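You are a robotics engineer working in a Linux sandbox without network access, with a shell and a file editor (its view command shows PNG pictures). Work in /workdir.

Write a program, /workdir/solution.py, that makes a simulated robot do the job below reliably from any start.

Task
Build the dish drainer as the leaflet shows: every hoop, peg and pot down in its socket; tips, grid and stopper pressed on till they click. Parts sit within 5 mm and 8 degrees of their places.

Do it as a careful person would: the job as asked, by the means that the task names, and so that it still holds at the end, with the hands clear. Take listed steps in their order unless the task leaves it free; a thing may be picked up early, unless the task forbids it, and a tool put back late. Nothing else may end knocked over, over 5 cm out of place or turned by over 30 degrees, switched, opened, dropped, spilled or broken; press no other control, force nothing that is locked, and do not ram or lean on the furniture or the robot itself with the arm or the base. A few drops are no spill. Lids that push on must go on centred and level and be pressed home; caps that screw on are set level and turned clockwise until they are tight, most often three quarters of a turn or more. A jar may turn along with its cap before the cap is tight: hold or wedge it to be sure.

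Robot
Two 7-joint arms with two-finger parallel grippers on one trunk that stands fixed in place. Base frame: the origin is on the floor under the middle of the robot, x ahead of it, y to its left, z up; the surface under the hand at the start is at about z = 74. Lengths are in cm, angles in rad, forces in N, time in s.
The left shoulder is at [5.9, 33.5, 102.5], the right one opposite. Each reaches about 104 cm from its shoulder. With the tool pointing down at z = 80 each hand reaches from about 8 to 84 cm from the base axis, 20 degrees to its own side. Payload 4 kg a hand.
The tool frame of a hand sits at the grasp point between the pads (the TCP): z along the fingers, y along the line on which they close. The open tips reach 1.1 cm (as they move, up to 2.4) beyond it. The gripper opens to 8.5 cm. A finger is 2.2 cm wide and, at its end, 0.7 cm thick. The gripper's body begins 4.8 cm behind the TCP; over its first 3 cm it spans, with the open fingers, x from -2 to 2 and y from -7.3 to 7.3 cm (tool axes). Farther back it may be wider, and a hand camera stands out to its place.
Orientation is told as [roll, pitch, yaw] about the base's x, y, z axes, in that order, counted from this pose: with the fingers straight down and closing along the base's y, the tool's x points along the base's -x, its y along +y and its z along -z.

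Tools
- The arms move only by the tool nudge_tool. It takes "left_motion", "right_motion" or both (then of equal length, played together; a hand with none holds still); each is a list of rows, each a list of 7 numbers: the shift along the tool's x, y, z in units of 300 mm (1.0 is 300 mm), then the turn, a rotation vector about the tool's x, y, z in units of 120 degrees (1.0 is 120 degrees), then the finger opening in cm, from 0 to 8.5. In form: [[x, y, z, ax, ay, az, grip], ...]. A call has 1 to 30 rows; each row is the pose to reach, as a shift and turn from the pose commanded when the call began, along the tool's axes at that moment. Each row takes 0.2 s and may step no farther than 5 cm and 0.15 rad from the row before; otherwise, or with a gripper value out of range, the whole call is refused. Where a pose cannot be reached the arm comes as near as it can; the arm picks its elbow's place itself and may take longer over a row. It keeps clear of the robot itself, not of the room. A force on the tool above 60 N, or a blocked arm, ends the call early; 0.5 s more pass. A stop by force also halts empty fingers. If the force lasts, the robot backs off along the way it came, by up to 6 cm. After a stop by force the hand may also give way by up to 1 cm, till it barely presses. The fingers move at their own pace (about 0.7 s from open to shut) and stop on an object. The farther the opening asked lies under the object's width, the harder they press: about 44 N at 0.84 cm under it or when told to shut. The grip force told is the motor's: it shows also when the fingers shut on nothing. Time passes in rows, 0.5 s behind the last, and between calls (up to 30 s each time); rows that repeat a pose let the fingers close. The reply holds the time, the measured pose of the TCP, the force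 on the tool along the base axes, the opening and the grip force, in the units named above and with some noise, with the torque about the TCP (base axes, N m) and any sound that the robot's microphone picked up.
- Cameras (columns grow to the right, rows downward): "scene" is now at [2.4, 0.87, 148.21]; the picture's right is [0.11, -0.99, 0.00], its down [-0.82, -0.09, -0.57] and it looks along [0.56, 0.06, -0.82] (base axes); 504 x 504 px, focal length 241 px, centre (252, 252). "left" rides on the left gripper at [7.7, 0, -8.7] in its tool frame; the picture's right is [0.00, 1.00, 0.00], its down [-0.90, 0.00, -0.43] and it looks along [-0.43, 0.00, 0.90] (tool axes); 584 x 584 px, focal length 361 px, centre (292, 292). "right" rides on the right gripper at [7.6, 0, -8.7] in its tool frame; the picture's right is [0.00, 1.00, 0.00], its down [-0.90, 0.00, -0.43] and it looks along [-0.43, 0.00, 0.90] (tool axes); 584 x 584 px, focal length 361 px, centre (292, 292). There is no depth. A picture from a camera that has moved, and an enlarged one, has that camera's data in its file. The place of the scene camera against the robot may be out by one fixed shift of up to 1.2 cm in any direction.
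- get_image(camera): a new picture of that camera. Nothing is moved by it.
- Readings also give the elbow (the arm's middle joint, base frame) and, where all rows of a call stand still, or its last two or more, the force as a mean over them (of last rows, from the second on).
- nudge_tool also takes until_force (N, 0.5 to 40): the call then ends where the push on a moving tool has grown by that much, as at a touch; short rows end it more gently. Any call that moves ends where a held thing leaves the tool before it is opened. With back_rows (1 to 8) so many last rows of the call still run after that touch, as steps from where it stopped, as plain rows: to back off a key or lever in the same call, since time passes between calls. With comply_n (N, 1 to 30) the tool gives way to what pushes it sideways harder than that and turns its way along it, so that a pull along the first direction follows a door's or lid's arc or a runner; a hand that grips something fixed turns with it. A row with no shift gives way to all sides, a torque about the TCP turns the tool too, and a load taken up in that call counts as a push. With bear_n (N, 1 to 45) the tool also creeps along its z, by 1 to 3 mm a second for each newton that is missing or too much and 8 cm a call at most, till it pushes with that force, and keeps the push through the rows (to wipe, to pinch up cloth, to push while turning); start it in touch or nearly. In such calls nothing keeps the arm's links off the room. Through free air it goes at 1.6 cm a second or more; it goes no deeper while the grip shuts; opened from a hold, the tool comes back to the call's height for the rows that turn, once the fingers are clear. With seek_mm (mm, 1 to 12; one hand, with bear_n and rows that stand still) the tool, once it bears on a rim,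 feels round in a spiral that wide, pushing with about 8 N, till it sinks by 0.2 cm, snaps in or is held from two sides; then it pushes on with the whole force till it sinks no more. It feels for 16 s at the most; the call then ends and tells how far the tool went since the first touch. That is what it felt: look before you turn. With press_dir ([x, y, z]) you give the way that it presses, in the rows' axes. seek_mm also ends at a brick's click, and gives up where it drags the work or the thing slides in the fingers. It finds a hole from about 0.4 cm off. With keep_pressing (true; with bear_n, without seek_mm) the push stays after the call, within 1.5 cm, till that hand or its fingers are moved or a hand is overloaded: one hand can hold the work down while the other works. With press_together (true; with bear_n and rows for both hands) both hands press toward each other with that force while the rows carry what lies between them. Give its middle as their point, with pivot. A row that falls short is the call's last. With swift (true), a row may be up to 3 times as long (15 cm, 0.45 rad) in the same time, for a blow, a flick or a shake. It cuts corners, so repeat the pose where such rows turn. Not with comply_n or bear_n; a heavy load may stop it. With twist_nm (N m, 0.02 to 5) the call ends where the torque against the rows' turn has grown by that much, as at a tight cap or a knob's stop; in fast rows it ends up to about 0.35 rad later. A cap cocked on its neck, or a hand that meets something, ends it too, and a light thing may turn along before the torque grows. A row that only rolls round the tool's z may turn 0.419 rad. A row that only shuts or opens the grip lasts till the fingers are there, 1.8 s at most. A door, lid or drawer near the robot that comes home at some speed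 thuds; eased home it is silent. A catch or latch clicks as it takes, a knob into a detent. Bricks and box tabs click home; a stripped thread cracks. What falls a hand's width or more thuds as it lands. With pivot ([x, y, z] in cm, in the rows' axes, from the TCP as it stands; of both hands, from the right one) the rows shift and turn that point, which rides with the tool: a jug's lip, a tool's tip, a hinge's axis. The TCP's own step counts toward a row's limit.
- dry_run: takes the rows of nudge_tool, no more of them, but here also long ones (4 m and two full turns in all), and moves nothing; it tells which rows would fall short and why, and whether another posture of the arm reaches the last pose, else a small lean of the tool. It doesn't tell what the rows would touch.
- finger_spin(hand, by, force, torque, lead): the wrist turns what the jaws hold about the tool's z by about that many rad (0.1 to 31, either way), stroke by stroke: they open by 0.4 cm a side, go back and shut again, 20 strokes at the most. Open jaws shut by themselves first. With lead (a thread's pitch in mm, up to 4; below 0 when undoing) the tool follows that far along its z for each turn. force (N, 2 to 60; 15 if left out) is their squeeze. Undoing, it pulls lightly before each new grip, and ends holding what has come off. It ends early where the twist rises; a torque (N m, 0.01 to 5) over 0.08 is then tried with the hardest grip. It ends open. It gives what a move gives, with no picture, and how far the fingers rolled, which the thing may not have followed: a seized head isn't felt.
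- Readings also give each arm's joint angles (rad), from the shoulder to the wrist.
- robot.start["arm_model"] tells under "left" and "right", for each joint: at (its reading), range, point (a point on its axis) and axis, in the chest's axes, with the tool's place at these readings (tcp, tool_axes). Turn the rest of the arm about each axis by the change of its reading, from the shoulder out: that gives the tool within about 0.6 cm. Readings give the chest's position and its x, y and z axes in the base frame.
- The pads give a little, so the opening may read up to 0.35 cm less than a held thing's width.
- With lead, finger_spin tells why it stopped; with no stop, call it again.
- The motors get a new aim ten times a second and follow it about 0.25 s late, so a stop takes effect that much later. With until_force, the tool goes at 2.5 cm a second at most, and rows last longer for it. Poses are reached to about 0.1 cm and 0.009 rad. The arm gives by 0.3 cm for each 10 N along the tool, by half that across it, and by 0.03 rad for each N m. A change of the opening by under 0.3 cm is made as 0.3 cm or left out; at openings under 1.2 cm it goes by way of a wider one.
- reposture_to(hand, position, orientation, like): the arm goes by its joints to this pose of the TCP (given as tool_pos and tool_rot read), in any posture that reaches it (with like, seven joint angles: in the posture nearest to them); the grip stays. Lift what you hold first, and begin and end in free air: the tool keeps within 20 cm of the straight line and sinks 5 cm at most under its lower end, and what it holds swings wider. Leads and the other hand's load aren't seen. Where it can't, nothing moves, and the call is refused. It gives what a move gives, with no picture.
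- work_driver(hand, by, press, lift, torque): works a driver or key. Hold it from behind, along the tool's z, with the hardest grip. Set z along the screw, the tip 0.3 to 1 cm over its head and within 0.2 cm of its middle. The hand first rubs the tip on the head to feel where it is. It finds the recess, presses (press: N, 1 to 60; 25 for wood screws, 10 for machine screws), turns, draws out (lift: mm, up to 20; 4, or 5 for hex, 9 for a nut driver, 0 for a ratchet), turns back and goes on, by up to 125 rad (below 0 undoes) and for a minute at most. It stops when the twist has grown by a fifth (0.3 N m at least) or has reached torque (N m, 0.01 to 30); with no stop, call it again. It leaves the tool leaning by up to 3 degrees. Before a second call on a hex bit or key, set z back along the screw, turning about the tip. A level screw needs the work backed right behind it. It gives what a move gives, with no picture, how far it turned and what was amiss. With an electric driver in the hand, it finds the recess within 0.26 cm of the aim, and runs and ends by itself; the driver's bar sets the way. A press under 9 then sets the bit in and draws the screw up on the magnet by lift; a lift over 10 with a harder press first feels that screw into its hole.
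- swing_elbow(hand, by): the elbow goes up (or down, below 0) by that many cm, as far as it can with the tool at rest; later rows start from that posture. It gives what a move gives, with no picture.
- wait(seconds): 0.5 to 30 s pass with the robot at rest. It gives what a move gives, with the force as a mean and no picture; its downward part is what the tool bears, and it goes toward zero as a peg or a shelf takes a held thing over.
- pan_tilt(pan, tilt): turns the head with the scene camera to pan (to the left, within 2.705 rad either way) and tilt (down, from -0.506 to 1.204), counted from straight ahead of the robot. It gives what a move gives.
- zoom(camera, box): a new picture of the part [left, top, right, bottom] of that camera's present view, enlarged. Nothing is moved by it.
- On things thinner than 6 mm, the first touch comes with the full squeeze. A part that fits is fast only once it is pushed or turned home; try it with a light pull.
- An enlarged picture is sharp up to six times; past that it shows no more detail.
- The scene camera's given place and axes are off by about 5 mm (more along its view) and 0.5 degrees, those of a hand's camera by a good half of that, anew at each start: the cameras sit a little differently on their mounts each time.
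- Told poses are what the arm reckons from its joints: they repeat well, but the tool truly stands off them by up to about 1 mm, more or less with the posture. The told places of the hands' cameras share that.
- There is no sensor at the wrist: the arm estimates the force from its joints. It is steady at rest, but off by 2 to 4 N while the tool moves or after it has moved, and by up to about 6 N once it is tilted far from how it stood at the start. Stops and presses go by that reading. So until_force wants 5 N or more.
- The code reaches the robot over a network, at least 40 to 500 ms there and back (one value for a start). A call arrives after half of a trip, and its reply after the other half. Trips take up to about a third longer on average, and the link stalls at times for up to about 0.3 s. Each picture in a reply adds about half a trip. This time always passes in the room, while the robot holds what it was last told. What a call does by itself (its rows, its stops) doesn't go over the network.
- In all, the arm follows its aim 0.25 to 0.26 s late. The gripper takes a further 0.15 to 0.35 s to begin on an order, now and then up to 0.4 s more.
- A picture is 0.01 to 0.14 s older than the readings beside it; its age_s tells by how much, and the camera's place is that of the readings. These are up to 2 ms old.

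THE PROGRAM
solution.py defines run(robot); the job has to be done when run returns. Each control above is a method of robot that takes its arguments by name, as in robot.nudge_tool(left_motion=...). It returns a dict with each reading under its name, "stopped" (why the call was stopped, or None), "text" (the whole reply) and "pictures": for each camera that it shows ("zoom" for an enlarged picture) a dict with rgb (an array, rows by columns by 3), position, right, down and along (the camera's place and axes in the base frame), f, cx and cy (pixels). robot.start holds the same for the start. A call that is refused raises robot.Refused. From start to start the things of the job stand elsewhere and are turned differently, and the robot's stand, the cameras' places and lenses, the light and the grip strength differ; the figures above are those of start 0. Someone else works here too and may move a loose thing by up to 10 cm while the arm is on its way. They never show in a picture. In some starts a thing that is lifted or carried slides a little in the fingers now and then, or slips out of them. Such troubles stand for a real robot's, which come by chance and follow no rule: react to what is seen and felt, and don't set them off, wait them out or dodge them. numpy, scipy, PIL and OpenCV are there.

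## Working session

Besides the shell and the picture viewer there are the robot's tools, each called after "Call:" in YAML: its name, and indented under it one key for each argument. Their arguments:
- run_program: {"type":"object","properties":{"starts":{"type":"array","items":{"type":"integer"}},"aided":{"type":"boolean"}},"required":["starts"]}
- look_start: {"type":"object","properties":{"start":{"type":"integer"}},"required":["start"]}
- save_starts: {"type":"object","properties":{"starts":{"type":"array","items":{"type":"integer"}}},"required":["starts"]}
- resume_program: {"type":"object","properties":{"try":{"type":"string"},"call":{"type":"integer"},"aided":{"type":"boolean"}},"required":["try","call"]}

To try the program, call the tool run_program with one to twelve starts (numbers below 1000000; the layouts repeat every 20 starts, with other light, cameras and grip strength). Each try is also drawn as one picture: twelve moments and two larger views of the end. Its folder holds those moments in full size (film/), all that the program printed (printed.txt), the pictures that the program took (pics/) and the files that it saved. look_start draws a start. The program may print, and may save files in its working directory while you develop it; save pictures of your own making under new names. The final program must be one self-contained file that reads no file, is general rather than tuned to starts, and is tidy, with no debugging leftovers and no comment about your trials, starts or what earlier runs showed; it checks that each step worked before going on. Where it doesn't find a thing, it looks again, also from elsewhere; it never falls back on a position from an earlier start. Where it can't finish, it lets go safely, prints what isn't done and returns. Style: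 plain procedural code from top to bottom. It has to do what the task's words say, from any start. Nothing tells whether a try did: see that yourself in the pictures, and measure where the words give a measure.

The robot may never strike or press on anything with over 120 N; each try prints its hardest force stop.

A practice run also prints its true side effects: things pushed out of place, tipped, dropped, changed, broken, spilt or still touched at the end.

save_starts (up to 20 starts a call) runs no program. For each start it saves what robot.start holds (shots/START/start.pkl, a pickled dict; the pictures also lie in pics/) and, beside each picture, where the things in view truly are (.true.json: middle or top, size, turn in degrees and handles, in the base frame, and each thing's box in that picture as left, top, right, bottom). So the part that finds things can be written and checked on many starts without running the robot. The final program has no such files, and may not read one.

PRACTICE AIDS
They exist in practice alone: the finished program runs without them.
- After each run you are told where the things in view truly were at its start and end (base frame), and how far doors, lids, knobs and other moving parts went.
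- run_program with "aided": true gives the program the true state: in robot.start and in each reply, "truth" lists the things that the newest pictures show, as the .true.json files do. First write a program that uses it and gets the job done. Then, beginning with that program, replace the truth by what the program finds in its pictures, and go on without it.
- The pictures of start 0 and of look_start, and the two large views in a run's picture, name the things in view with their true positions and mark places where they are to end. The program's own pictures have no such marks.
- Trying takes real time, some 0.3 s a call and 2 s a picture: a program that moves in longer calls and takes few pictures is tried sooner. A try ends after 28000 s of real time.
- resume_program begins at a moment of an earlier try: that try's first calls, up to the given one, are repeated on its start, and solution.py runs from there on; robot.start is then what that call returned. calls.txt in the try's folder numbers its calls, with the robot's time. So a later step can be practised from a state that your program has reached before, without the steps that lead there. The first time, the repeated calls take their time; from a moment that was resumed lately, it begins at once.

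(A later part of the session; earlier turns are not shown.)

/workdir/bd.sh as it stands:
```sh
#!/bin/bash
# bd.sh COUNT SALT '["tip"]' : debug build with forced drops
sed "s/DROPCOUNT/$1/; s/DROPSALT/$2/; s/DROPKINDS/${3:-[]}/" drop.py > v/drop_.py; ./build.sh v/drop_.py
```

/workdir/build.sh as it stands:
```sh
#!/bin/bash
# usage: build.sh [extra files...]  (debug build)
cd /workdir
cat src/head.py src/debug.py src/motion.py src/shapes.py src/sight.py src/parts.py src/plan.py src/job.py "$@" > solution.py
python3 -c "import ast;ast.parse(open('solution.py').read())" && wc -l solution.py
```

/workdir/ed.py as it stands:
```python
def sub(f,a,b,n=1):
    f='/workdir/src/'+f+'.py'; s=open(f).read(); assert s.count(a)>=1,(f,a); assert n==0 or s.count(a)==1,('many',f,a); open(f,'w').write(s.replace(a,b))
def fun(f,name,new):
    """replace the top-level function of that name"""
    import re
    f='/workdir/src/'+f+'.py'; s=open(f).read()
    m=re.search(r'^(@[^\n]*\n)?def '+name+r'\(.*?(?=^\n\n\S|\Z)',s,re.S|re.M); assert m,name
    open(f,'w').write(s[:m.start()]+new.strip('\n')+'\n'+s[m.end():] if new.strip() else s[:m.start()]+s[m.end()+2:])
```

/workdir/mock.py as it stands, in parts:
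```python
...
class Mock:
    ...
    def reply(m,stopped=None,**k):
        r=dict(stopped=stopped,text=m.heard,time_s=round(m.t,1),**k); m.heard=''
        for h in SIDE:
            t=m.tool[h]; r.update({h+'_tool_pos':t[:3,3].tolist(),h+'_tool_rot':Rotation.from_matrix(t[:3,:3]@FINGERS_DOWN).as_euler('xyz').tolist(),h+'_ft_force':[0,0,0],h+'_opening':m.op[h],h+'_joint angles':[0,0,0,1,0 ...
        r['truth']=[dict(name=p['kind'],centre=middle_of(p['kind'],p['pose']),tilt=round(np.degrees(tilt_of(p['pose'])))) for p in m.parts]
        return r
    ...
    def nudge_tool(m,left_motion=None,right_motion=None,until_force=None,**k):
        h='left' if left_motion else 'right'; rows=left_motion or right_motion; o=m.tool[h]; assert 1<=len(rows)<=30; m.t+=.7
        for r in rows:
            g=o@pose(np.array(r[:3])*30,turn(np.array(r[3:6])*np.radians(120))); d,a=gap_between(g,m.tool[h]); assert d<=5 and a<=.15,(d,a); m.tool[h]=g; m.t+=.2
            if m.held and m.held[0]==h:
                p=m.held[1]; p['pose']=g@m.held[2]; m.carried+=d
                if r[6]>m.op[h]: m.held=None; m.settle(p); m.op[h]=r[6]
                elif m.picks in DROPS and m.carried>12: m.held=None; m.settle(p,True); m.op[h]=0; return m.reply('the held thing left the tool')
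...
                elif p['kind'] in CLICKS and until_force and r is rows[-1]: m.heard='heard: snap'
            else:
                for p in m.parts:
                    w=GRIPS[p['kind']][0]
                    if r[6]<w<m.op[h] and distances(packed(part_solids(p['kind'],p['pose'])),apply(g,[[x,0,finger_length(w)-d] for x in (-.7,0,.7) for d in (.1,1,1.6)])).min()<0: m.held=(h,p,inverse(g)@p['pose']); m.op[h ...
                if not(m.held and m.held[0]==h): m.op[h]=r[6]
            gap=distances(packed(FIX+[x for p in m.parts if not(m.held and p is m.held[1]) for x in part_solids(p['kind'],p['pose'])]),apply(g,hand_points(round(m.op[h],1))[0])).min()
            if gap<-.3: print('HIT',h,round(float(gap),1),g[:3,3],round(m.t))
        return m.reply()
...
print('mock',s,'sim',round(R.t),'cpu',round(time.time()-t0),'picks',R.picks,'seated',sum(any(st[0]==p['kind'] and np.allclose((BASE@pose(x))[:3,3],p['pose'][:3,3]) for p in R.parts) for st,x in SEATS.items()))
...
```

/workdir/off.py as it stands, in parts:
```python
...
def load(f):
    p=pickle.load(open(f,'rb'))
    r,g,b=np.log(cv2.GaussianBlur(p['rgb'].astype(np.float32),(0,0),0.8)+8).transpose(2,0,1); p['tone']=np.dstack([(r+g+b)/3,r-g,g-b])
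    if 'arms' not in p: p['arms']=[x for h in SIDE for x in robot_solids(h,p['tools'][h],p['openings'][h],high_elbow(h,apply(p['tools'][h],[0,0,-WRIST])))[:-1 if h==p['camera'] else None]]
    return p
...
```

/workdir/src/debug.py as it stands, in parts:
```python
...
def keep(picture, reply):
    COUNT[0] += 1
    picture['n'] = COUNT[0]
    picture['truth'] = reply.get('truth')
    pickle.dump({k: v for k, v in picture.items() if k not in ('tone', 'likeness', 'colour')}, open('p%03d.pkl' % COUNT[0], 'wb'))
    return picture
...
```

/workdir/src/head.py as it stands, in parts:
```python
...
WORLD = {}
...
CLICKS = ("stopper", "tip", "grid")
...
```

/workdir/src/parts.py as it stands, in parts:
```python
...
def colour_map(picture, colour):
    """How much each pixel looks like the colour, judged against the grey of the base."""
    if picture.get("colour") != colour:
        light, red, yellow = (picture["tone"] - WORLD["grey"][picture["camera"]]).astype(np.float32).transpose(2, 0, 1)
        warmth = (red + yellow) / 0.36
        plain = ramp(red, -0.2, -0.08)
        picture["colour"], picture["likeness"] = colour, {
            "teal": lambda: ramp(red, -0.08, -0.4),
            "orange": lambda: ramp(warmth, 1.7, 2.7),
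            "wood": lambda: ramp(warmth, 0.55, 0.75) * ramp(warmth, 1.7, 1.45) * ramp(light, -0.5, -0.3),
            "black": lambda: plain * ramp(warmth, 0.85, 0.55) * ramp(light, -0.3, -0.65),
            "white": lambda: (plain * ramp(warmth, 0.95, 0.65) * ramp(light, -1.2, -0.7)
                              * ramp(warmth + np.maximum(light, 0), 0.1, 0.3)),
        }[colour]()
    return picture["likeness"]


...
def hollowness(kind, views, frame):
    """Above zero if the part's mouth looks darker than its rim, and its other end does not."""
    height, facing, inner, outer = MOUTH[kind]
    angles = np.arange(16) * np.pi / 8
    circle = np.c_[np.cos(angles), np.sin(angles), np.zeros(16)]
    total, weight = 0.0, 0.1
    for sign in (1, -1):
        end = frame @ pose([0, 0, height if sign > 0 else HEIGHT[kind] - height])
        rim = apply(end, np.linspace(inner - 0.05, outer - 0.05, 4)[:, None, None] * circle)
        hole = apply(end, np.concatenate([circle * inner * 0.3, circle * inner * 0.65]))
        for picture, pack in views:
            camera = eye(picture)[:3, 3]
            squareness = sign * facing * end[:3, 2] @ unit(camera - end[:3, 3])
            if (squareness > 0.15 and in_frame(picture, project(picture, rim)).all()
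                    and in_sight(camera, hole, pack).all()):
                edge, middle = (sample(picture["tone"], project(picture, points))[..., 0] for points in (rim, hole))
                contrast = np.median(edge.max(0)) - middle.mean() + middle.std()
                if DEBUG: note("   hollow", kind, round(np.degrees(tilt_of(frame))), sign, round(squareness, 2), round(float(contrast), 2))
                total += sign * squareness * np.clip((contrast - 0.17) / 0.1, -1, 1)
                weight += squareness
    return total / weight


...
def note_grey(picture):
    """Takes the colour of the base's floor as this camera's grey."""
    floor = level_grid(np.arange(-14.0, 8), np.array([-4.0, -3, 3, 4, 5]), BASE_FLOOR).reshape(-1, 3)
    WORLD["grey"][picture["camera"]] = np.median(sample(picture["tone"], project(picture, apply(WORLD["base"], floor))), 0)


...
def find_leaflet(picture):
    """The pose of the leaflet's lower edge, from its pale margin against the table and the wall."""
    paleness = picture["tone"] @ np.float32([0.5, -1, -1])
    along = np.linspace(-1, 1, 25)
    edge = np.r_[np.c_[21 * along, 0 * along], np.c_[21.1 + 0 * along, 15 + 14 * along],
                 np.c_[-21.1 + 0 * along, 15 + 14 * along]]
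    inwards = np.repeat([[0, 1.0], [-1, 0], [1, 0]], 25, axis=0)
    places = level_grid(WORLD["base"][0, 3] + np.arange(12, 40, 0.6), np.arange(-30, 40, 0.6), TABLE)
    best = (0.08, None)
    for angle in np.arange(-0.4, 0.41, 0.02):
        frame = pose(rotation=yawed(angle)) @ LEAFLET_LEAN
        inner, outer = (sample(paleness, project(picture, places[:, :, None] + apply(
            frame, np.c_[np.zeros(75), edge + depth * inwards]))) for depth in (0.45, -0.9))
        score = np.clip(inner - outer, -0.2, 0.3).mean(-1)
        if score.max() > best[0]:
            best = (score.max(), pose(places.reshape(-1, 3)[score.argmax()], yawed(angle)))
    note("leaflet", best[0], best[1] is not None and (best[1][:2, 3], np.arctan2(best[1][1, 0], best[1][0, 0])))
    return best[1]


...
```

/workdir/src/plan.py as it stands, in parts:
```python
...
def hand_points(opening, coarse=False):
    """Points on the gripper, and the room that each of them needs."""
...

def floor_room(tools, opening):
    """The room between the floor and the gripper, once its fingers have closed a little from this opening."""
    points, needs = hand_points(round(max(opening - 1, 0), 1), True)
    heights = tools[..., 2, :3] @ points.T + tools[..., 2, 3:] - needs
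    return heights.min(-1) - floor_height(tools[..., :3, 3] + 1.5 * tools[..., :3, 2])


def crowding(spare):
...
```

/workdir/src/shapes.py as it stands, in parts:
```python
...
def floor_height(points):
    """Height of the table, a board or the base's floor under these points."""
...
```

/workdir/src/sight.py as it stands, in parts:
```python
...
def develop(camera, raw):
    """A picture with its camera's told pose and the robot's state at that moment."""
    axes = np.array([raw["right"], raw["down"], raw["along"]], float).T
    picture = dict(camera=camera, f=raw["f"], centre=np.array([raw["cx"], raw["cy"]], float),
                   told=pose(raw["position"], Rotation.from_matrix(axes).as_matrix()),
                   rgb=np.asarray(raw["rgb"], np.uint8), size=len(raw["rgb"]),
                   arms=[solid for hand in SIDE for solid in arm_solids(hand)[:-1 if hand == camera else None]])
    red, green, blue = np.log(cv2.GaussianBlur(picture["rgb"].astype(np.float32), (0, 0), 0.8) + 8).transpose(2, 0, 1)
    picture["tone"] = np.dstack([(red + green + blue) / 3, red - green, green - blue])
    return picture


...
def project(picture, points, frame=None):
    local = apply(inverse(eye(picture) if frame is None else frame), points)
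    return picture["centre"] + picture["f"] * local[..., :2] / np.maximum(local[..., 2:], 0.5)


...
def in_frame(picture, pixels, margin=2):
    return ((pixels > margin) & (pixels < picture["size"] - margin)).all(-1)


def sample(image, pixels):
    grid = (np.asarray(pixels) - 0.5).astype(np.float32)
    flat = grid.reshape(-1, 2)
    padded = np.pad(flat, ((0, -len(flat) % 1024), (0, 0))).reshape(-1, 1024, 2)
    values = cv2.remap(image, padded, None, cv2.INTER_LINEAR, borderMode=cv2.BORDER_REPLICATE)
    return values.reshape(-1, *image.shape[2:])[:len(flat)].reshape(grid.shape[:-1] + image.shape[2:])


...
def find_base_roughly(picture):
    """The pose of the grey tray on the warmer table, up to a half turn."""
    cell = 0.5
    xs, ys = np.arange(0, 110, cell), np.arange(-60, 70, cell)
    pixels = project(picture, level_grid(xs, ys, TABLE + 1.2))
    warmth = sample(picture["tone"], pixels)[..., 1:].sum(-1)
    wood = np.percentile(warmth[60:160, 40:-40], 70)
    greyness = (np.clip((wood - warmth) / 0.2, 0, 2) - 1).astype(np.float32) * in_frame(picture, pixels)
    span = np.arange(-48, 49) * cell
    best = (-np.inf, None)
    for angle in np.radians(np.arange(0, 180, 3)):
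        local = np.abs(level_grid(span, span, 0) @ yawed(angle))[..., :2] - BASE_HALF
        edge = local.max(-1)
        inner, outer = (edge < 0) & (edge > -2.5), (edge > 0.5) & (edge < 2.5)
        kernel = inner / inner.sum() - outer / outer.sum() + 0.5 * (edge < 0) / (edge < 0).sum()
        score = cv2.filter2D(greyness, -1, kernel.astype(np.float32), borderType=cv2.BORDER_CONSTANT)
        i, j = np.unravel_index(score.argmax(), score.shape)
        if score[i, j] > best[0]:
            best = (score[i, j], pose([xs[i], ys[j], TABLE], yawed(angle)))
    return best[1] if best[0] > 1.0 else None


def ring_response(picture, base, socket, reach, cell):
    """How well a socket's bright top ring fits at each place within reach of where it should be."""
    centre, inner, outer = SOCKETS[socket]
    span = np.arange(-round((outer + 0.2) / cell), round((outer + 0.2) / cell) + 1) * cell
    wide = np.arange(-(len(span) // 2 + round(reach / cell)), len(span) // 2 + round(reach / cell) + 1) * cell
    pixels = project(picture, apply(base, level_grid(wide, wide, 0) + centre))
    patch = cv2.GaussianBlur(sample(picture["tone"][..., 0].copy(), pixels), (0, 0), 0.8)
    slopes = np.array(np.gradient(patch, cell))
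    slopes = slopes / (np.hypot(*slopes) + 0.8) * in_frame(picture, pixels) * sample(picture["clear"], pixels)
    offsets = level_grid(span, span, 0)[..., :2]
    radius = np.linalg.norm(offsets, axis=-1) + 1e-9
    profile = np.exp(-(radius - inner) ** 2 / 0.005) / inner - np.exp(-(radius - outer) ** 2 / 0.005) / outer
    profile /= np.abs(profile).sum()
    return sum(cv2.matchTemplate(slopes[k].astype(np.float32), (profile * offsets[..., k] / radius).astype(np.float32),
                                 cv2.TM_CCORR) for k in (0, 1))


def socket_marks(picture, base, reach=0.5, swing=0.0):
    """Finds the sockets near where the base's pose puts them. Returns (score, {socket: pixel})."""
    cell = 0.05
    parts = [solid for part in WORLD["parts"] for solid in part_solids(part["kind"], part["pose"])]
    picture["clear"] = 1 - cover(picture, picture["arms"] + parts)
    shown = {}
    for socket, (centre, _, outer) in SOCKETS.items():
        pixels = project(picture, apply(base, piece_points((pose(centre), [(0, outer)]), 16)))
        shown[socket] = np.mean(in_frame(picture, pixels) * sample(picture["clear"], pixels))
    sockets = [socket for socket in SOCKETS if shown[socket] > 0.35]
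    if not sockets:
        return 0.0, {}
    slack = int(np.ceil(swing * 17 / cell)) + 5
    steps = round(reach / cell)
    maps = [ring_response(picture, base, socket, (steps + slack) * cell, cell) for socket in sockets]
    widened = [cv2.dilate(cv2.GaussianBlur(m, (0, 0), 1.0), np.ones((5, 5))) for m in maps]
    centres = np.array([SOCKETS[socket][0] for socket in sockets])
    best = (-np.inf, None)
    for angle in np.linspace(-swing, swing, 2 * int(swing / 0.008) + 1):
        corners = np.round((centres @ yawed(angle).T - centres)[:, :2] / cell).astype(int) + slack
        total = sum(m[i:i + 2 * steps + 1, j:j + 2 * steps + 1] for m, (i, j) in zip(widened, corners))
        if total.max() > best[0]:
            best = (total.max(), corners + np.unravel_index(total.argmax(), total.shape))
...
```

```bash
cd /workdir && python3 - <<'EOF'
s=open('mock.py').read()
if 'ru_maxrss' not in s:
    s+="import resource; print('rss MB',resource.getrusage(resource.RUSAGE_SELF).ru_maxrss//1024)\n"
    s=s.replace("                elif p['kind'] in CLICKS and until_force and r is rows[-1]: m.heard='heard: snap'\n",
"""                elif p['kind']=='tip' and until_force and p['pose'][2,3]<85.5 and any(.3<np.linalg.norm((q['pose']-p['pose'])[:2,3])<1.4 for q in m.parts if q['kind']=='peg'): return m.reply('force')
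                elif p['kind'] in CLICKS and until_force and r is rows[-1]: m.heard='heard: snap'
""")
    open('mock.py','w').write(s)
EOF
OMP_NUM_THREADS=1 timeout 550 python3 mock.py 4 2>&1 | tail -8; grep -A14 "== ('tip', 0) 0" v/mock4.txt | grep -v "^ \.\|PIC" | cut -c1-150; grep "felt\|as shown\|inserted tip" v/mock4.txt | cut -c1-150
```

```text
mock 4 sim 629 cpu 45 picks 18 seated 16
rss MB 466
== ('tip', 0) 0 354.2
examined tip [0.75, 0.89] [ 32.1  -14.98  75.76] 0 T [0.05 0.01 0.02] tilt 0/0
way ('right', False, 3.3, 'lean', array([10., 10.]), 'to', 0)
before grasp tip [-0.06  0.07  0.01] 0.97 1.0 T [-0.01  0.08  0.03] tilt 0/0
  felt -0.0
  as shown [ 0.05 -0.02 -0.01] T (array([-1.38,  0.41,  7.84]), -1, -1)
  inserted tip left -0.4
  felt -0.0
  as shown [ 0.02  0.02 -0.01] T (array([-1.19, -0.89,  7.84]), -1, -1)
  inserted tip left -0.4
  felt 0.0
  as shown [ 0.03 -0.   -0.01] T (array([-1.36, -0.58,  7.84]), -1, -1)
  inserted tip left -0.4
```

```bash
cd /workdir && grep -n '"tone"\|"clear"' src/*.py | cut -c1-170; python3 - <<'EOF'
from ed import *
sub('sight','''    red, green, blue = np.log(cv2.GaussianBlur(picture["rgb"].astype(np.float32), (0, 0), 0.8) + 8).transpose(2, 0, 1)
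    picture["tone"] = np.dstack([(red + green + blue) / 3, red - green, green - blue])
    return picture
''','''    picture["light"] = tone(picture)[..., 0].copy()
    return picture


def tone(picture):
    """Lightness, redness and yellowness of each pixel, as logarithms."""
    red, green, blue = np.log(cv2.GaussianBlur(picture["rgb"].astype(np.float32), (0, 0), 0.8) + 8).transpose(2, 0, 1)
    return np.dstack([(red + green + blue) / 3, red - green, green - blue])
''')
sub('sight','sample(picture["tone"], pixels)[..., 1:]','sample(tone(picture), pixels)[..., 1:]')
sub('sight','sample(picture["tone"][..., 0].copy(), pixels)','sample(picture["light"], pixels)')
sub('sight','def ring_response(picture, base, socket, reach, cell):','def ring_response(picture, clear, base, socket, reach, cell):')
sub('sight','* in_frame(picture, pixels) * sample(picture["clear"], pixels)\n','* in_frame(picture, pixels) * sample(clear, pixels)\n')
sub('sight','picture["clear"] = 1 - cover','clear = 1 - cover')
sub('sight','sample(picture["clear"], pixels))','sample(clear, pixels))')
sub('sight','ring_response(picture, base, socket, (steps','ring_response(picture, clear, base, socket, (steps')
sub('parts','(picture["tone"] - WORLD["grey"][picture["camera"]]).astype(np.float32).transpose','(tone(picture) - WORLD["grey"][picture["camera"]]).transpose')
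sub('parts','sample(picture["tone"], project(picture, points))[..., 0] for','sample(picture["light"], project(picture, points)) for')
sub('parts','np.median(sample(picture["tone"], project','np.median(sample(tone(picture), project')
sub('parts','paleness = picture["tone"] @','paleness = tone(picture) @')
sub('debug',"('tone', 'likeness', 'colour')","('light', 'likeness', 'colour')")
sub('plan','''    heights = tools[..., 2, :3] @ points.T + tools[..., 2, 3:] - needs
    return heights.min(-1) - floor_height(''','''    heights = np.array([(rows @ points.T - needs).min(-1) for rows in np.array_split(tools[..., 2, :3].reshape(-1, 3), 30)], object)
    return np.concatenate(heights).reshape(tools.shape[:-2]) + tools[..., 2, 3] - floor_height(''')
fun('plan','floor_room','''def floor_room(tools, opening):
    """The room between the floor and the gripper, once its fingers have closed a little from this opening."""
    points, needs = hand_points(round(max(opening - 1, 0), 1), True)
    slopes = np.array_split(tools[..., 2, :3].reshape(-1, 3), tools.size // 20000 + 1)
    reach = np.concatenate([(batch @ points.T - needs).min(-1) for batch in slopes]).reshape(tools.shape[:-2])
    return tools[..., 2, 3] + reach - floor_height(tools[..., :3, 3] + 1.5 * tools[..., :3, 2])
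''')
s=open('off.py').read()
a=s.index("    r,g,b=np.log("); b=s.index("    if 'arms' not in p")
s=s[:a]+"    p['light']=tone(p)[...,0].copy()\n"+s[b:]
open('off.py','w').write(s)
EOF
grep -n '"tone"\|"clear"' src/*.py; OMP_NUM_THREADS=1 timeout 550 python3 mock.py 4 2>&1 | tail -4; python3 -c "
import numpy,cv2,scipy.optimize,scipy.spatial,resource; print(resource.getrusage(resource.RUSAGE_SELF).ru_maxrss//1024)"; ./bd.sh 3 1
```

```text
src/parts.py:12:        light, red, yellow = (picture["tone"] - WORLD["grey"][picture["camera"]]).astype(np.float32).transpose(2, 0, 1)
src/parts.py:162:                edge, middle = (sample(picture["tone"], project(picture, points))[..., 0] for points in (rim, hole))
src/parts.py:371:    WORLD["grey"][picture["camera"]] = np.median(sample(picture["tone"], project(picture, apply(WORLD["base"], floor))), 0)
src/parts.py:399:    paleness = picture["tone"] @ np.float32([0.5, -1, -1])
src/sight.py:13:    picture["tone"] = np.dstack([(red + green + blue) / 3, red - green, green - blue])
src/sight.py:92:    warmth = sample(picture["tone"], pixels)[..., 1:].sum(-1)
src/sight.py:115:    patch = cv2.GaussianBlur(sample(picture["tone"][..., 0].copy(), pixels), (0, 0), 0.8)
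src/sight.py:117:    slopes = slopes / (np.hypot(*slopes) + 0.8) * in_frame(picture, pixels) * sample(picture["clear"], pixels)
src/sight.py:130:    picture["clear"] = 1 - cover(picture, picture["arms"] + parts)
src/sight.py:134:        shown[socket] = np.mean(in_frame(picture, pixels) * sample(picture["clear"], pixels))
mock 4 sim 629 cpu 47 picks 18 seated 16
rss MB 233
89
2150 solution.py
```

Call:
run_program:
  starts: [40,54,7,18,41,44,48,49,55,59]
  aided: true

```text
start 40: the program ran to its end; ended at 2307 s after 1220 calls; force stops 0; side effects: none; picture: runs/019_start40/film.png
truly, at the start (base frame, cm): drainer base middle [50.9, 11.0, 75.3], turned -89.0 degrees; tall hoop middle [42.8, 49.5, 80.6], turned -90.0 degrees; tall hoop middle [57.8, 49.6, 80.6], turned -90.0 degrees; tall hoop middle [42.9, 42.0, 80.6], turned -90.0 degrees; low hoop middle [57.9, 42.1, 78.9], turned -90.0 degrees; low hoop middle [42.9, 34.5, 78.9], turned -90.0 degrees; low hoop middle [57.9, 34.6, 78.9], turned -90.0 degrees; glass peg middle [37.8, -24.8, 80.2], turned -92.0 degrees; glass peg middle [44.0, -25.1, 80.2], turned -92.0 degrees; glass peg middle [50.2, -25.3, 80.2], turned -92.0 degrees; cutlery pot middle [71.5, -33.3, 76.7], turned -102.0 degrees; brush pot middle [53.6, -15.4, 78.1], turned 29.0 degrees; peg tip middle [62.3, -14.1, 75.7], turned -178.0 degrees; peg tip middle [37.3, -16.4, 75.7], turned -103.0 degrees; peg tip middle [33.7, -32.0, 75.7], turned -97.0 degrees; cutlery grid middle [31.4, -37.5, 75.0], turned 90.0 degrees
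truly, at the end (base frame, cm): drainer base middle [50.9, 11.0, 75.3], turned -89.0 degrees; tall hoop middle [50.5, 17.4, 75.3], turned -111.0 degrees; tall hoop middle [54.8, 17.8, 80.5], turned 91.0 degrees; tall hoop middle [54.8, 25.2, 80.5], turned -89.0 degrees; low hoop middle [57.8, 42.1, 78.9], turned -90.0 degrees; low hoop middle [42.9, 34.5, 78.9], turned -90.0 degrees; low hoop middle [80.6, 14.6, 74.9], turned -114.0 degrees; glass peg middle [42.9, 23.4, 80.1], turned -79.0 degrees; glass peg middle [43.0, 15.9, 80.1], turned -55.0 degrees; glass peg middle [43.1, 8.4, 80.1], turned -51.0 degrees; cutlery pot middle [57.8, -0.7, 79.6], turned -156.0 degrees; brush pot middle [49.8, -0.6, 78.0], turned 44.0 degrees; peg tip middle [43.0, 15.9, 85.6], turned -139.0 degrees; peg tip middle [42.9, 23.4, 85.6], turned -65.0 degrees; peg tip middle [43.1, 8.4, 85.6], turned -104.0 degrees; cutlery grid middle [57.8, -0.7, 84.3], turned -10.0 degrees

start 54: the program ran to its end; ended at 1187 s after 716 calls; force stops 0; side effects: none; picture: runs/019_start54/film.png
truly, at the start (base frame, cm): drainer base middle [43.9, 12.9, 75.3], turned -91.0 degrees; tall hoop middle [37.2, 52.4, 80.6], turned -93.0 degrees; tall hoop middle [52.2, 51.5, 80.6], turned -93.0 degrees; tall hoop middle [36.8, 44.9, 80.6], turned -93.0 degrees; low hoop middle [51.7, 44.0, 78.9], turned -93.0 degrees; low hoop middle [36.3, 37.4, 78.9], turned -93.0 degrees; low hoop middle [51.3, 36.5, 78.9], turned -93.0 degrees; glass peg middle [32.0, -19.5, 80.2], turned -90.0 degrees; glass peg middle [38.2, -19.5, 80.2], turned -90.0 degrees; glass peg middle [44.4, -19.5, 80.2], turned -90.0 degrees; cutlery pot middle [61.6, -26.0, 79.3], turned 72.0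 degrees; brush pot middle [58.2, -12.4, 78.1], turned 70.0 degrees; peg tip middle [26.4, -30.1, 75.3], turned 84.0 degrees; peg tip middle [28.4, -7.8, 75.7], turned -157.0 degrees; peg tip middle [52.9, -4.8, 75.0], turned 41.0 degrees; cutlery grid middle [43.0, -32.3, 75.2], turned -54.0 degrees
truly, at the end (base frame, cm): drainer base middle [43.7, 13.6, 75.3], turned -89.0 degrees; tall hoop middle [47.7, 20.5, 80.5], turned -89.0 degrees; tall hoop middle [47.6, 23.9, 80.5], turned -89.0 degrees; tall hoop middle [47.5, 27.8, 80.5], turned -89.0 degrees; low hoop middle [47.8, 10.0, 78.8], turned -89.0 degrees; low hoop middle [47.8, 13.5, 78.8], turned -89.0 degrees; low hoop middle [47.6, 17.0, 78.8], turned -89.0 degrees; glass peg middle [35.8, 18.5, 80.1], turned -67.0 degrees; glass peg middle [35.8, 26.0, 80.1], turned -55.0 degrees; glass peg middle [35.9, 11.0, 80.1], turned -59.0 degrees; cutlery pot middle [50.7, 2.1, 79.6], turned 103.0 degrees; brush pot middle [42.7, 2.0, 78.0], turned 77.0 degrees; peg tip middle [35.9, 11.0, 85.6], turned 62.0 degrees; peg tip middle [35.8, 26.0, 85.6], turned -163.0 degrees; peg tip middle [35.8, 18.5, 85.6], turned -149.0 degrees; cutlery grid middle [50.7, 2.1, 84.3], turned -6.0 degrees

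start 7: the program ran to its end; ended at 2248 s after 1163 calls; force stops 0; side effects: drainer pot tall on the floor; picture: runs/019_start7/film.png
truly, at the start (base frame, cm): drainer base middle [57.7, 2.7, 75.3], turned -88.0 degrees; tall hoop middle [50.9, 42.1, 80.6], turned -88.0 degrees; tall hoop middle [65.9, 42.7, 80.6], turned -88.0 degrees; tall hoop middle [51.3, 34.6, 80.6], turned -88.0 degrees; low hoop middle [66.2, 35.2, 78.9], turned -88.0 degrees; low hoop middle [51.6, 27.1, 78.9], turned -88.0 degrees; low hoop middle [66.6, 27.7, 78.9], turned -88.0 degrees; glass peg middle [46.6, -30.0, 80.2], turned -90.0 degrees; glass peg middle [52.8, -30.1, 80.2], turned -90.0 degrees; glass peg middle [59.0, -30.1, 80.2], turned -90.0 degrees; cutlery pot middle [42.7, -37.3, 79.7], turned -78.0 degrees; brush pot middle [65.0, -25.7, 78.1], turned 143.0 degrees; peg tip middle [68.3, -41.4, 75.7], turned 155.0 degrees; peg tip middle [73.8, -19.8, 75.7], turned -91.0 degrees; peg tip middle [77.9, -24.9, 74.9], turned -124.0 degrees; cutlery grid middle [58.4, -39.4, 75.4], turned -49.0 degrees
truly, at the end (base frame, cm): drainer base middle [57.7, 2.7, 75.3], turned -88.0 degrees; tall hoop middle [61.5, 9.7, 80.5], turned -88.0 degrees; tall hoop middle [61.4, 13.2, 80.5], turned -88.0 degrees; tall hoop middle [61.2, 16.6, 80.5], turned -88.0 degrees; low hoop middle [61.8, -0.8, 78.8], turned -88.0 degrees; low hoop middle [61.8, 2.6, 78.8], turned -88.0 degrees; low hoop middle [61.7, 6.1, 78.8], turned -88.0 degrees; glass peg middle [50.1, -0.1, 80.1], turned 12.0 degrees; glass peg middle [49.5, 14.9, 80.1], turned -35.0 degrees; glass peg middle [49.7, 7.4, 80.1], turned -62.0 degrees; cutlery pot middle [-41.7,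 -40.7, 2.7], turned 84.0 degrees; brush pot middle [57.0, -9.1, 78.0], turned 154.0 degrees; peg tip middle [50.1, -0.1, 85.6], turned -153.0 degrees; peg tip middle [49.5, 14.9, 85.6], turned -21.0 degrees; peg tip middle [49.7, 7.4, 85.6], turned 101.0 degrees; cutlery grid middle [58.4, -39.4, 75.4], turned -49.0 degrees
Not done: cutlery pot 1
Not done: grid 1

start 18: the program ran to its end; ended at 2305 s after 1338 calls; force stops 0; side effects: drainer tip0 on the floor; picture: runs/019_start18/film.png
truly, at the start (base frame, cm): drainer base middle [59.4, 3.9, 75.3], turned 100.0 degrees; tall hoop middle [52.0, 45.7, 80.6], turned -92.0 degrees; tall hoop middle [67.0, 45.2, 80.6], turned -92.0 degrees; tall hoop middle [51.8, 38.2, 80.6], turned -92.0 degrees; low hoop middle [66.8, 37.7, 78.9], turned -92.0 degrees; low hoop middle [51.6, 30.7, 78.9], turned -92.0 degrees; low hoop middle [66.6, 30.2, 78.9], turned -92.0 degrees; glass peg middle [47.0, -29.5, 80.2], turned -90.0 degrees; glass peg middle [53.2, -29.5, 80.2], turned -90.0 degrees; glass peg middle [59.4, -29.5, 80.2], turned -90.0 degrees; cutlery pot middle [60.6, -37.3, 79.7], turned 171.0 degrees; brush pot middle [72.2, -24.4, 78.1], turned -90.0 degrees; peg tip middle [41.3, -20.1, 74.9], turned 53.0 degrees; peg tip middle [41.5, -35.9, 75.3], turned 17.0 degrees; peg tip middle [53.1, -26.1, 75.7], turned 165.0 degrees; cutlery grid middle [48.5, -39.0, 75.4], turned 34.0 degrees
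truly, at the end (base frame, cm): drainer base middle [59.5, 3.2, 75.3], turned 100.0 degrees; tall hoop middle [57.4, -7.4, 80.5], turned -80.0 degrees; tall hoop middle [56.7, -3.9, 80.5], turned -80.0 degrees; tall hoop middle [58.0, -11.1, 80.5], turned -80.0 degrees; low hoop middle [66.8, 37.7, 78.9], turned -92.0 degrees; low hoop middle [56.2, -0.8, 78.8], turned -80.0 degrees; low hoop middle [66.6, 30.2, 78.9], turned -92.0 degrees; glass peg middle [66.7, 7.0, 80.1], turned -108.0 degrees; glass peg middle [68.1, -0.4, 80.1], turned -69.0 degrees; glass peg middle [69.4, -7.8, 80.1], turned -77.0 degrees; cutlery pot middle [60.6, -37.3, 79.7], turned 171.0 degrees; brush pot middle [72.2, -24.4, 78.1], turned -90.0 degrees; peg tip middle [111.8, 17.6, 1.1], turned -140.0 degrees; peg tip middle [68.1, -0.4, 85.6], turned 169.0 degrees; peg tip middle [69.4, -7.8, 85.6], turned 146.0 degrees; cutlery grid middle [48.5, -39.0, 75.4], turned 34.0 degrees

start 41: the program ran to its end; ended at 933 s after 632 calls; force stops 0; side effects: none; picture: runs/019_start41/film.png
truly, at the start (base frame, cm): drainer base middle [36.9, 3.4, 75.3], turned -86.0 degrees; tall hoop middle [30.6, 45.4, 80.6], turned -88.0 degrees; tall hoop middle [45.6, 45.8, 80.6], turned -88.0 degrees; tall hoop middle [30.8, 37.9, 80.6], turned -88.0 degrees; low hoop middle [45.8, 38.3, 78.9], turned -88.0 degrees; low hoop middle [31.0, 30.4, 78.9], turned -88.0 degrees; low hoop middle [46.0, 30.8, 78.9], turned -88.0 degrees; glass peg middle [27.0, -29.5, 80.2], turned -90.0 degrees; glass peg middle [33.2, -29.5, 80.2], turned -90.0 degrees; glass peg middle [39.4, -29.5, 80.2], turned -90.0 degrees; cutlery pot middle [60.5, -31.6, 76.7], turned 87.0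 degrees; brush pot middle [41.4, -21.5, 78.1], turned -63.0 degrees; peg tip middle [46.4, -36.1, 75.7], turned 79.0 degrees; cutlery grid middle [33.1, -39.8, 75.4], turned 26.0 degrees; drain stopper middle [43.8, -28.9, 76.1], turned -14.0 degrees; leaflet middle [69.8, 4.8, 87.3], turned -101.0 degrees
truly, at the end (base frame, cm): drainer base middle [36.7, 3.5, 75.3], turned -85.0 degrees; tall hoop middle [40.1, 11.0, 80.5], turned -85.0 degrees; tall hoop middle [39.9, 14.1, 80.5], turned -85.0 degrees; tall hoop middle [39.6, 17.6, 80.5], turned -85.0 degrees; low hoop middle [41.0, 0.1, 78.8], turned -85.0 degrees; low hoop middle [40.7, 3.7, 78.8], turned -86.0 degrees; low hoop middle [40.4, 7.1, 78.8], turned -86.0 degrees; glass peg middle [27.9, 15.3, 80.1], turned -165.0 degrees; glass peg middle [28.5, 7.8, 80.1], turned -51.0 degrees; glass peg middle [29.1, 0.4, 80.1], turned -34.0 degrees; cutlery pot middle [44.5, -7.6, 79.6], turned 0.0 degrees; brush pot middle [36.4, -8.2, 78.0], turned -38.0 degrees; peg tip middle [27.9, 15.3, 85.6], turned 150.0 degrees; peg tip middle [29.1, 0.4, 85.6], turned 142.0 degrees; peg tip middle [28.5, 7.8, 85.6], turned 41.0 degrees; cutlery grid middle [44.5, -7.6, 84.3], turned 69.0 degrees

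start 44: the program ran to its end; ended at 728 s after 481 calls; force stops 0; side effects: none; picture: runs/019_start44/film.png
truly, at the start (base frame, cm): drainer base middle [40.1, 7.9, 75.3], turned -82.0 degrees; tall hoop middle [31.3, 48.4, 80.6], turned -92.0 degrees; tall hoop middle [46.3, 47.8, 80.6], turned -92.0 degrees; tall hoop middle [31.0, 40.9, 80.6], turned -92.0 degrees; low hoop middle [46.0, 40.3, 78.9], turned -92.0 degrees; low hoop middle [30.7, 33.4, 78.9], turned -92.0 degrees; low hoop middle [45.7, 32.8, 78.9], turned -92.0 degrees; glass peg middle [27.8, -27.2, 80.2], turned -85.0 degrees; glass peg middle [34.0, -26.7, 80.2], turned -85.0 degrees; glass peg middle [40.1, -26.2, 80.2], turned -85.0 degrees; cutlery pot middle [52.3, -36.9, 79.7], turned 50.0 degrees; brush pot middle [53.8, -21.2, 78.1], turned 83.0 degrees; peg tip middle [42.3, -21.8, 75.7], turned -34.0 degrees; peg tip middle [37.3, -22.1, 75.7], turned 158.0 degrees; peg tip middle [31.9, -15.0, 75.7], turned -60.0 degrees; cutlery grid middle [41.4, -34.1, 75.4], turned -85.0 degrees
truly, at the end (base frame, cm): drainer base middle [40.1, 7.9, 75.3], turned -82.0 degrees; tall hoop middle [43.0, 15.2, 80.5], turned -82.0 degrees; tall hoop middle [42.5, 18.6, 80.5], turned -82.0 degrees; tall hoop middle [42.0, 22.1, 80.5], turned -82.0 degrees; low hoop middle [44.6, 4.8, 78.8], turned -82.0 degrees; low hoop middle [44.1, 8.3, 78.8], turned -82.0 degrees; low hoop middle [43.5, 11.7, 78.8], turned -82.0 degrees; glass peg middle [32.7, 4.3, 80.1], turned -69.0 degrees; glass peg middle [30.5, 19.1, 80.1], turned -157.0 degrees; glass peg middle [31.6, 11.7, 80.1], turned -32.0 degrees; cutlery pot middle [48.6, -2.6, 79.6], turned 93.0 degrees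; brush pot middle [40.6, -3.8, 78.0], turned 104.0 degrees; peg tip middle [32.7, 4.3, 85.6], turned -1.0 degrees; peg tip middle [31.6, 11.7, 85.6], turned -160.0 degrees; peg tip middle [30.5, 19.1, 85.6], turned -49.0 degrees; cutlery grid middle [48.6, -2.6, 84.3], turned 20.0 degrees

start 48: the program ran to its end; ended at 1880 s after 887 calls; force stops 0; side effects: none; picture: runs/019_start48/film.png
truly, at the start (base frame, cm): drainer base middle [48.4, 5.0, 75.3], turned -89.0 degrees; tall hoop middle [41.4, 47.0, 80.6], turned -94.0 degrees; tall hoop middle [56.3, 46.0, 80.6], turned -94.0 degrees; tall hoop middle [40.8, 39.6, 80.6], turned -94.0 degrees; low hoop middle [55.8, 38.5, 78.9], turned -94.0 degrees; low hoop middle [40.3, 32.1, 78.9], turned -94.0 degrees; low hoop middle [55.3, 31.0, 78.9], turned -94.0 degrees; glass peg middle [38.0, -27.2, 80.2], turned -86.0 degrees; glass peg middle [44.2, -26.9, 80.2], turned -86.0 degrees; glass peg middle [50.4, -26.5, 80.2], turned -86.0 degrees; cutlery pot middle [64.9, -24.5, 79.7], turned -43.0 degrees; brush pot middle [40.0, -37.8, 78.1], turned 65.0 degrees; peg tip middle [57.9, -20.1, 75.7], turned -101.0 degrees; peg tip middle [59.3, -16.1, 75.7], turned -66.0 degrees; peg tip middle [40.6, -31.4, 75.7], turned -133.0 degrees; cutlery grid middle [57.8, -37.6, 75.4], turned -58.0 degrees
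truly, at the end (base frame, cm): drainer base middle [48.4, 5.0, 75.3], turned -89.0 degrees; tall hoop middle [52.3, 11.8, 80.5], turned -89.0 degrees; tall hoop middle [52.2, 15.4, 80.5], turned -89.0 degrees; tall hoop middle [52.2, 18.9, 80.5], turned -89.0 degrees; low hoop middle [52.6, 1.4, 78.8], turned -89.0 degrees; low hoop middle [52.4, 4.9, 78.8], turned -88.0 degrees; low hoop middle [52.3, 8.4, 78.8], turned -88.0 degrees; glass peg middle [40.5, 9.8, 80.1], turned -49.0 degrees; glass peg middle [40.3, 17.3, 80.1], turned -39.0 degrees; glass peg middle [40.7, 2.4, 80.1], turned -55.0 degrees; cutlery pot middle [55.5, -6.5, 79.6], turned -16.0 degrees; brush pot middle [47.5, -6.6, 78.0], turned 93.0 degrees; peg tip middle [51.1, -8.9, 75.6], turned -100.0 degrees; peg tip middle [40.3, 17.3, 85.6], turned -34.0 degrees; peg tip middle [40.6, -31.4, 75.7], turned -133.0 degrees; cutlery grid middle [55.5, -6.5, 84.3], turned -29.0 degrees
Not done: tip 2
Not done: tip 3

start 49: the program ran to its end; ended at 1001 s after 681 calls; force stops 0; side effects: none; picture: runs/019_start49/film.png
truly, at the start (base frame, cm): drainer base middle [42.5, 14.6, 75.3], turned -90.0 degrees; tall hoop middle [30.1, 52.8, 80.6], turned -87.0 degrees; tall hoop middle [45.1, 53.5, 80.6], turned -87.0 degrees; tall hoop middle [30.5, 45.3, 80.6], turned -87.0 degrees; low hoop middle [45.5, 46.1, 78.9], turned -87.0 degrees; low hoop middle [30.9, 37.8, 78.9], turned -87.0 degrees; low hoop middle [45.8, 38.6, 78.9], turned -87.0 degrees; glass peg middle [27.7, -20.3, 80.2], turned -89.0 degrees; glass peg middle [33.9, -20.1, 80.2], turned -89.0 degrees; glass peg middle [40.1, -20.0, 80.2], turned -89.0 degrees; cutlery pot middle [61.9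, -20.1, 76.7], turned -89.0 degrees; brush pot middle [28.8, -11.3, 78.1], turned -57.0 degrees; peg tip middle [28.9, -31.4, 75.7], turned -65.0 degrees; peg tip middle [47.0, -3.8, 75.0], turned 90.0 degrees; peg tip middle [44.2, -17.3, 75.7], turned 149.0 degrees; cutlery grid middle [37.1, -27.6, 75.4], turned -82.0 degrees
truly, at the end (base frame, cm): drainer base middle [42.6, 14.6, 75.3], turned -90.0 degrees; tall hoop middle [46.5, 21.5, 80.5], turned -90.0 degrees; tall hoop middle [46.5, 25.0, 80.5], turned -90.0 degrees; tall hoop middle [46.5, 28.5, 80.5], turned -90.0 degrees; low hoop middle [46.6, 11.0, 78.8], turned -89.0 degrees; low hoop middle [46.6, 14.5, 78.8], turned -90.0 degrees; low hoop middle [46.6, 18.0, 78.8], turned -90.0 degrees; glass peg middle [34.7, 12.0, 80.1], turned -130.0 degrees; glass peg middle [34.6, 27.0, 80.1], turned -76.0 degrees; glass peg middle [34.7, 19.5, 80.1], turned -36.0 degrees; cutlery pot middle [49.5, 3.0, 79.6], turned 7.0 degrees; brush pot middle [41.5, 2.9, 78.0], turned 93.0 degrees; peg tip middle [34.7, 12.0, 85.6], turned -96.0 degrees; peg tip middle [34.6, 27.0, 85.6], turned 81.0 degrees; peg tip middle [34.7, 19.5, 85.6], turned -165.0 degrees; cutlery grid middle [49.5, 3.0, 84.3], turned -62.0 degrees

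start 55: the program ran to its end; ended at 1571 s after 803 calls; force stops 0; side effects: none; picture: runs/019_start55/film.png
truly, at the start (base frame, cm): drainer base middle [43.0, 2.2, 75.3], turned 8.0 degrees; tall hoop middle [36.8, 41.1, 80.6], turned -94.0 degrees; tall hoop middle [51.8, 40.2, 80.6], turned -94.0 degrees; tall hoop middle [36.4, 33.7, 80.6], turned -94.0 degrees; low hoop middle [51.4, 32.7, 78.9], turned -94.0 degrees; low hoop middle [35.9, 26.2, 78.9], turned -94.0 degrees; low hoop middle [50.9, 25.3, 78.9], turned -94.0 degrees; glass peg middle [32.9, -26.3, 80.2], turned -89.0 degrees; glass peg middle [39.1, -26.2, 80.2], turned -89.0 degrees; glass peg middle [45.3, -26.2, 80.2], turned -89.0 degrees; cutlery pot middle [58.4, -30.2, 79.7], turned -70.0 degrees; brush pot middle [57.0, -17.4, 78.1], turned -104.0 degrees; peg tip middle [32.0, -29.8, 75.7], turned 94.0 degrees; peg tip middle [36.1, -22.5, 75.7], turned 170.0 degrees; peg tip middle [49.9, -21.6, 75.7], turned 25.0 degrees; cutlery grid middle [46.0, -34.2, 75.4], turned -89.0 degrees
truly, at the end (base frame, cm): drainer base middle [42.9, 2.2, 75.3], turned 8.0 degrees; tall hoop middle [32.2, 4.8, 80.5], turned -172.0 degrees; tall hoop middle [35.7, 5.3, 80.5], turned 8.0 degrees; tall hoop middle [28.7, 4.3, 80.5], turned -172.0 degrees; low hoop middle [46.0, 6.6, 78.8], turned -172.0 degrees; low hoop middle [39.1, 5.7, 78.8], turned -172.0 degrees; low hoop middle [42.6, 6.2, 78.8], turned -172.0 degrees; glass peg middle [31.6, -7.2, 80.1], turned -150.0 degrees; glass peg middle [39.0, -6.2, 80.1], turned -59.0 degrees; glass peg middle [46.4, -5.2, 80.1], turned -150.0 degrees; cutlery pot middle [53.7, 10.5, 79.6], turned -14.0 degrees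; brush pot middle [54.8, 2.6, 78.0], turned -85.0 degrees; peg tip middle [46.4, -5.2, 85.6], turned 118.0 degrees; peg tip middle [31.6, -7.2, 85.6], turned -162.0 degrees; peg tip middle [39.0, -6.2, 85.6], turned -92.0 degrees; cutlery grid middle [53.7, 10.5, 84.3], turned -52.0 degrees

start 59: the program ran to its end; ended at 2308 s after 1197 calls; force stops 0; side effects: drainer tip2 on the floor; picture: runs/019_start59/film.png
truly, at the start (base frame, cm): drainer base middle [42.8, 5.7, 75.3], turned -1.0 degrees; tall hoop middle [36.2, 46.1, 80.6], turned -94.0 degrees; tall hoop middle [51.1, 45.0, 80.6], turned -94.0 degrees; tall hoop middle [35.6, 38.6, 80.6], turned -94.0 degrees; low hoop middle [50.6, 37.5, 78.9], turned -94.0 degrees; low hoop middle [35.1, 31.1, 78.9], turned -94.0 degrees; low hoop middle [50.1, 30.0, 78.9], turned -94.0 degrees; glass peg middle [30.8, -27.3, 80.2], turned -91.0 degrees; glass peg middle [37.0, -27.4, 80.2], turned -91.0 degrees; glass peg middle [43.2, -27.6, 80.2], turned -91.0 degrees; cutlery pot middle [53.8, -36.2, 79.7], turned 37.0 degrees; brush pot middle [35.6, -35.8, 78.1], turned 82.0 degrees; peg tip middle [47.1, -24.7, 75.7], turned 139.0 degrees; peg tip middle [51.8, -21.7, 75.7], turned -148.0 degrees; cutlery grid middle [43.6, -35.6, 75.4], turned -91.0 degrees; drain stopper middle [29.8, -31.6, 76.1], turned -92.0 degrees
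truly, at the end (base frame, cm): drainer base middle [42.8, 5.7, 75.3], turned -1.0 degrees; tall hoop middle [32.6, 10.0, 80.5], turned 179.0 degrees; tall hoop middle [35.7, 9.9, 80.5], turned 179.0 degrees; tall hoop middle [29.1, 10.0, 80.5], turned 179.0 degrees; low hoop middle [46.6, 9.6, 78.8], turned 179.0 degrees; low hoop middle [39.6, 9.8, 78.8], turned 179.0 degrees; low hoop middle [43.1, 9.7, 78.8], turned 179.0 degrees; glass peg middle [30.1, -1.8, 80.1], turned -170.0 degrees; glass peg middle [37.6, -2.0, 80.1], turned -60.0 degrees; glass peg middle [45.1, -2.1, 80.1], turned -60.0 degrees; cutlery pot middle [54.6, 12.3, 79.6], turned 104.0 degrees; brush pot middle [54.4, 4.2, 78.0], turned 18.0 degrees; peg tip middle [30.1, -1.8, 85.6], turned -179.0 degrees; peg tip middle [37.6, -2.0, 85.6], turned -116.0 degrees; peg tip middle [67.0, -75.0, 1.1], turned -102.0 degrees; cutlery grid middle [54.6, 12.3, 84.3], turned -62.0 degrees
```

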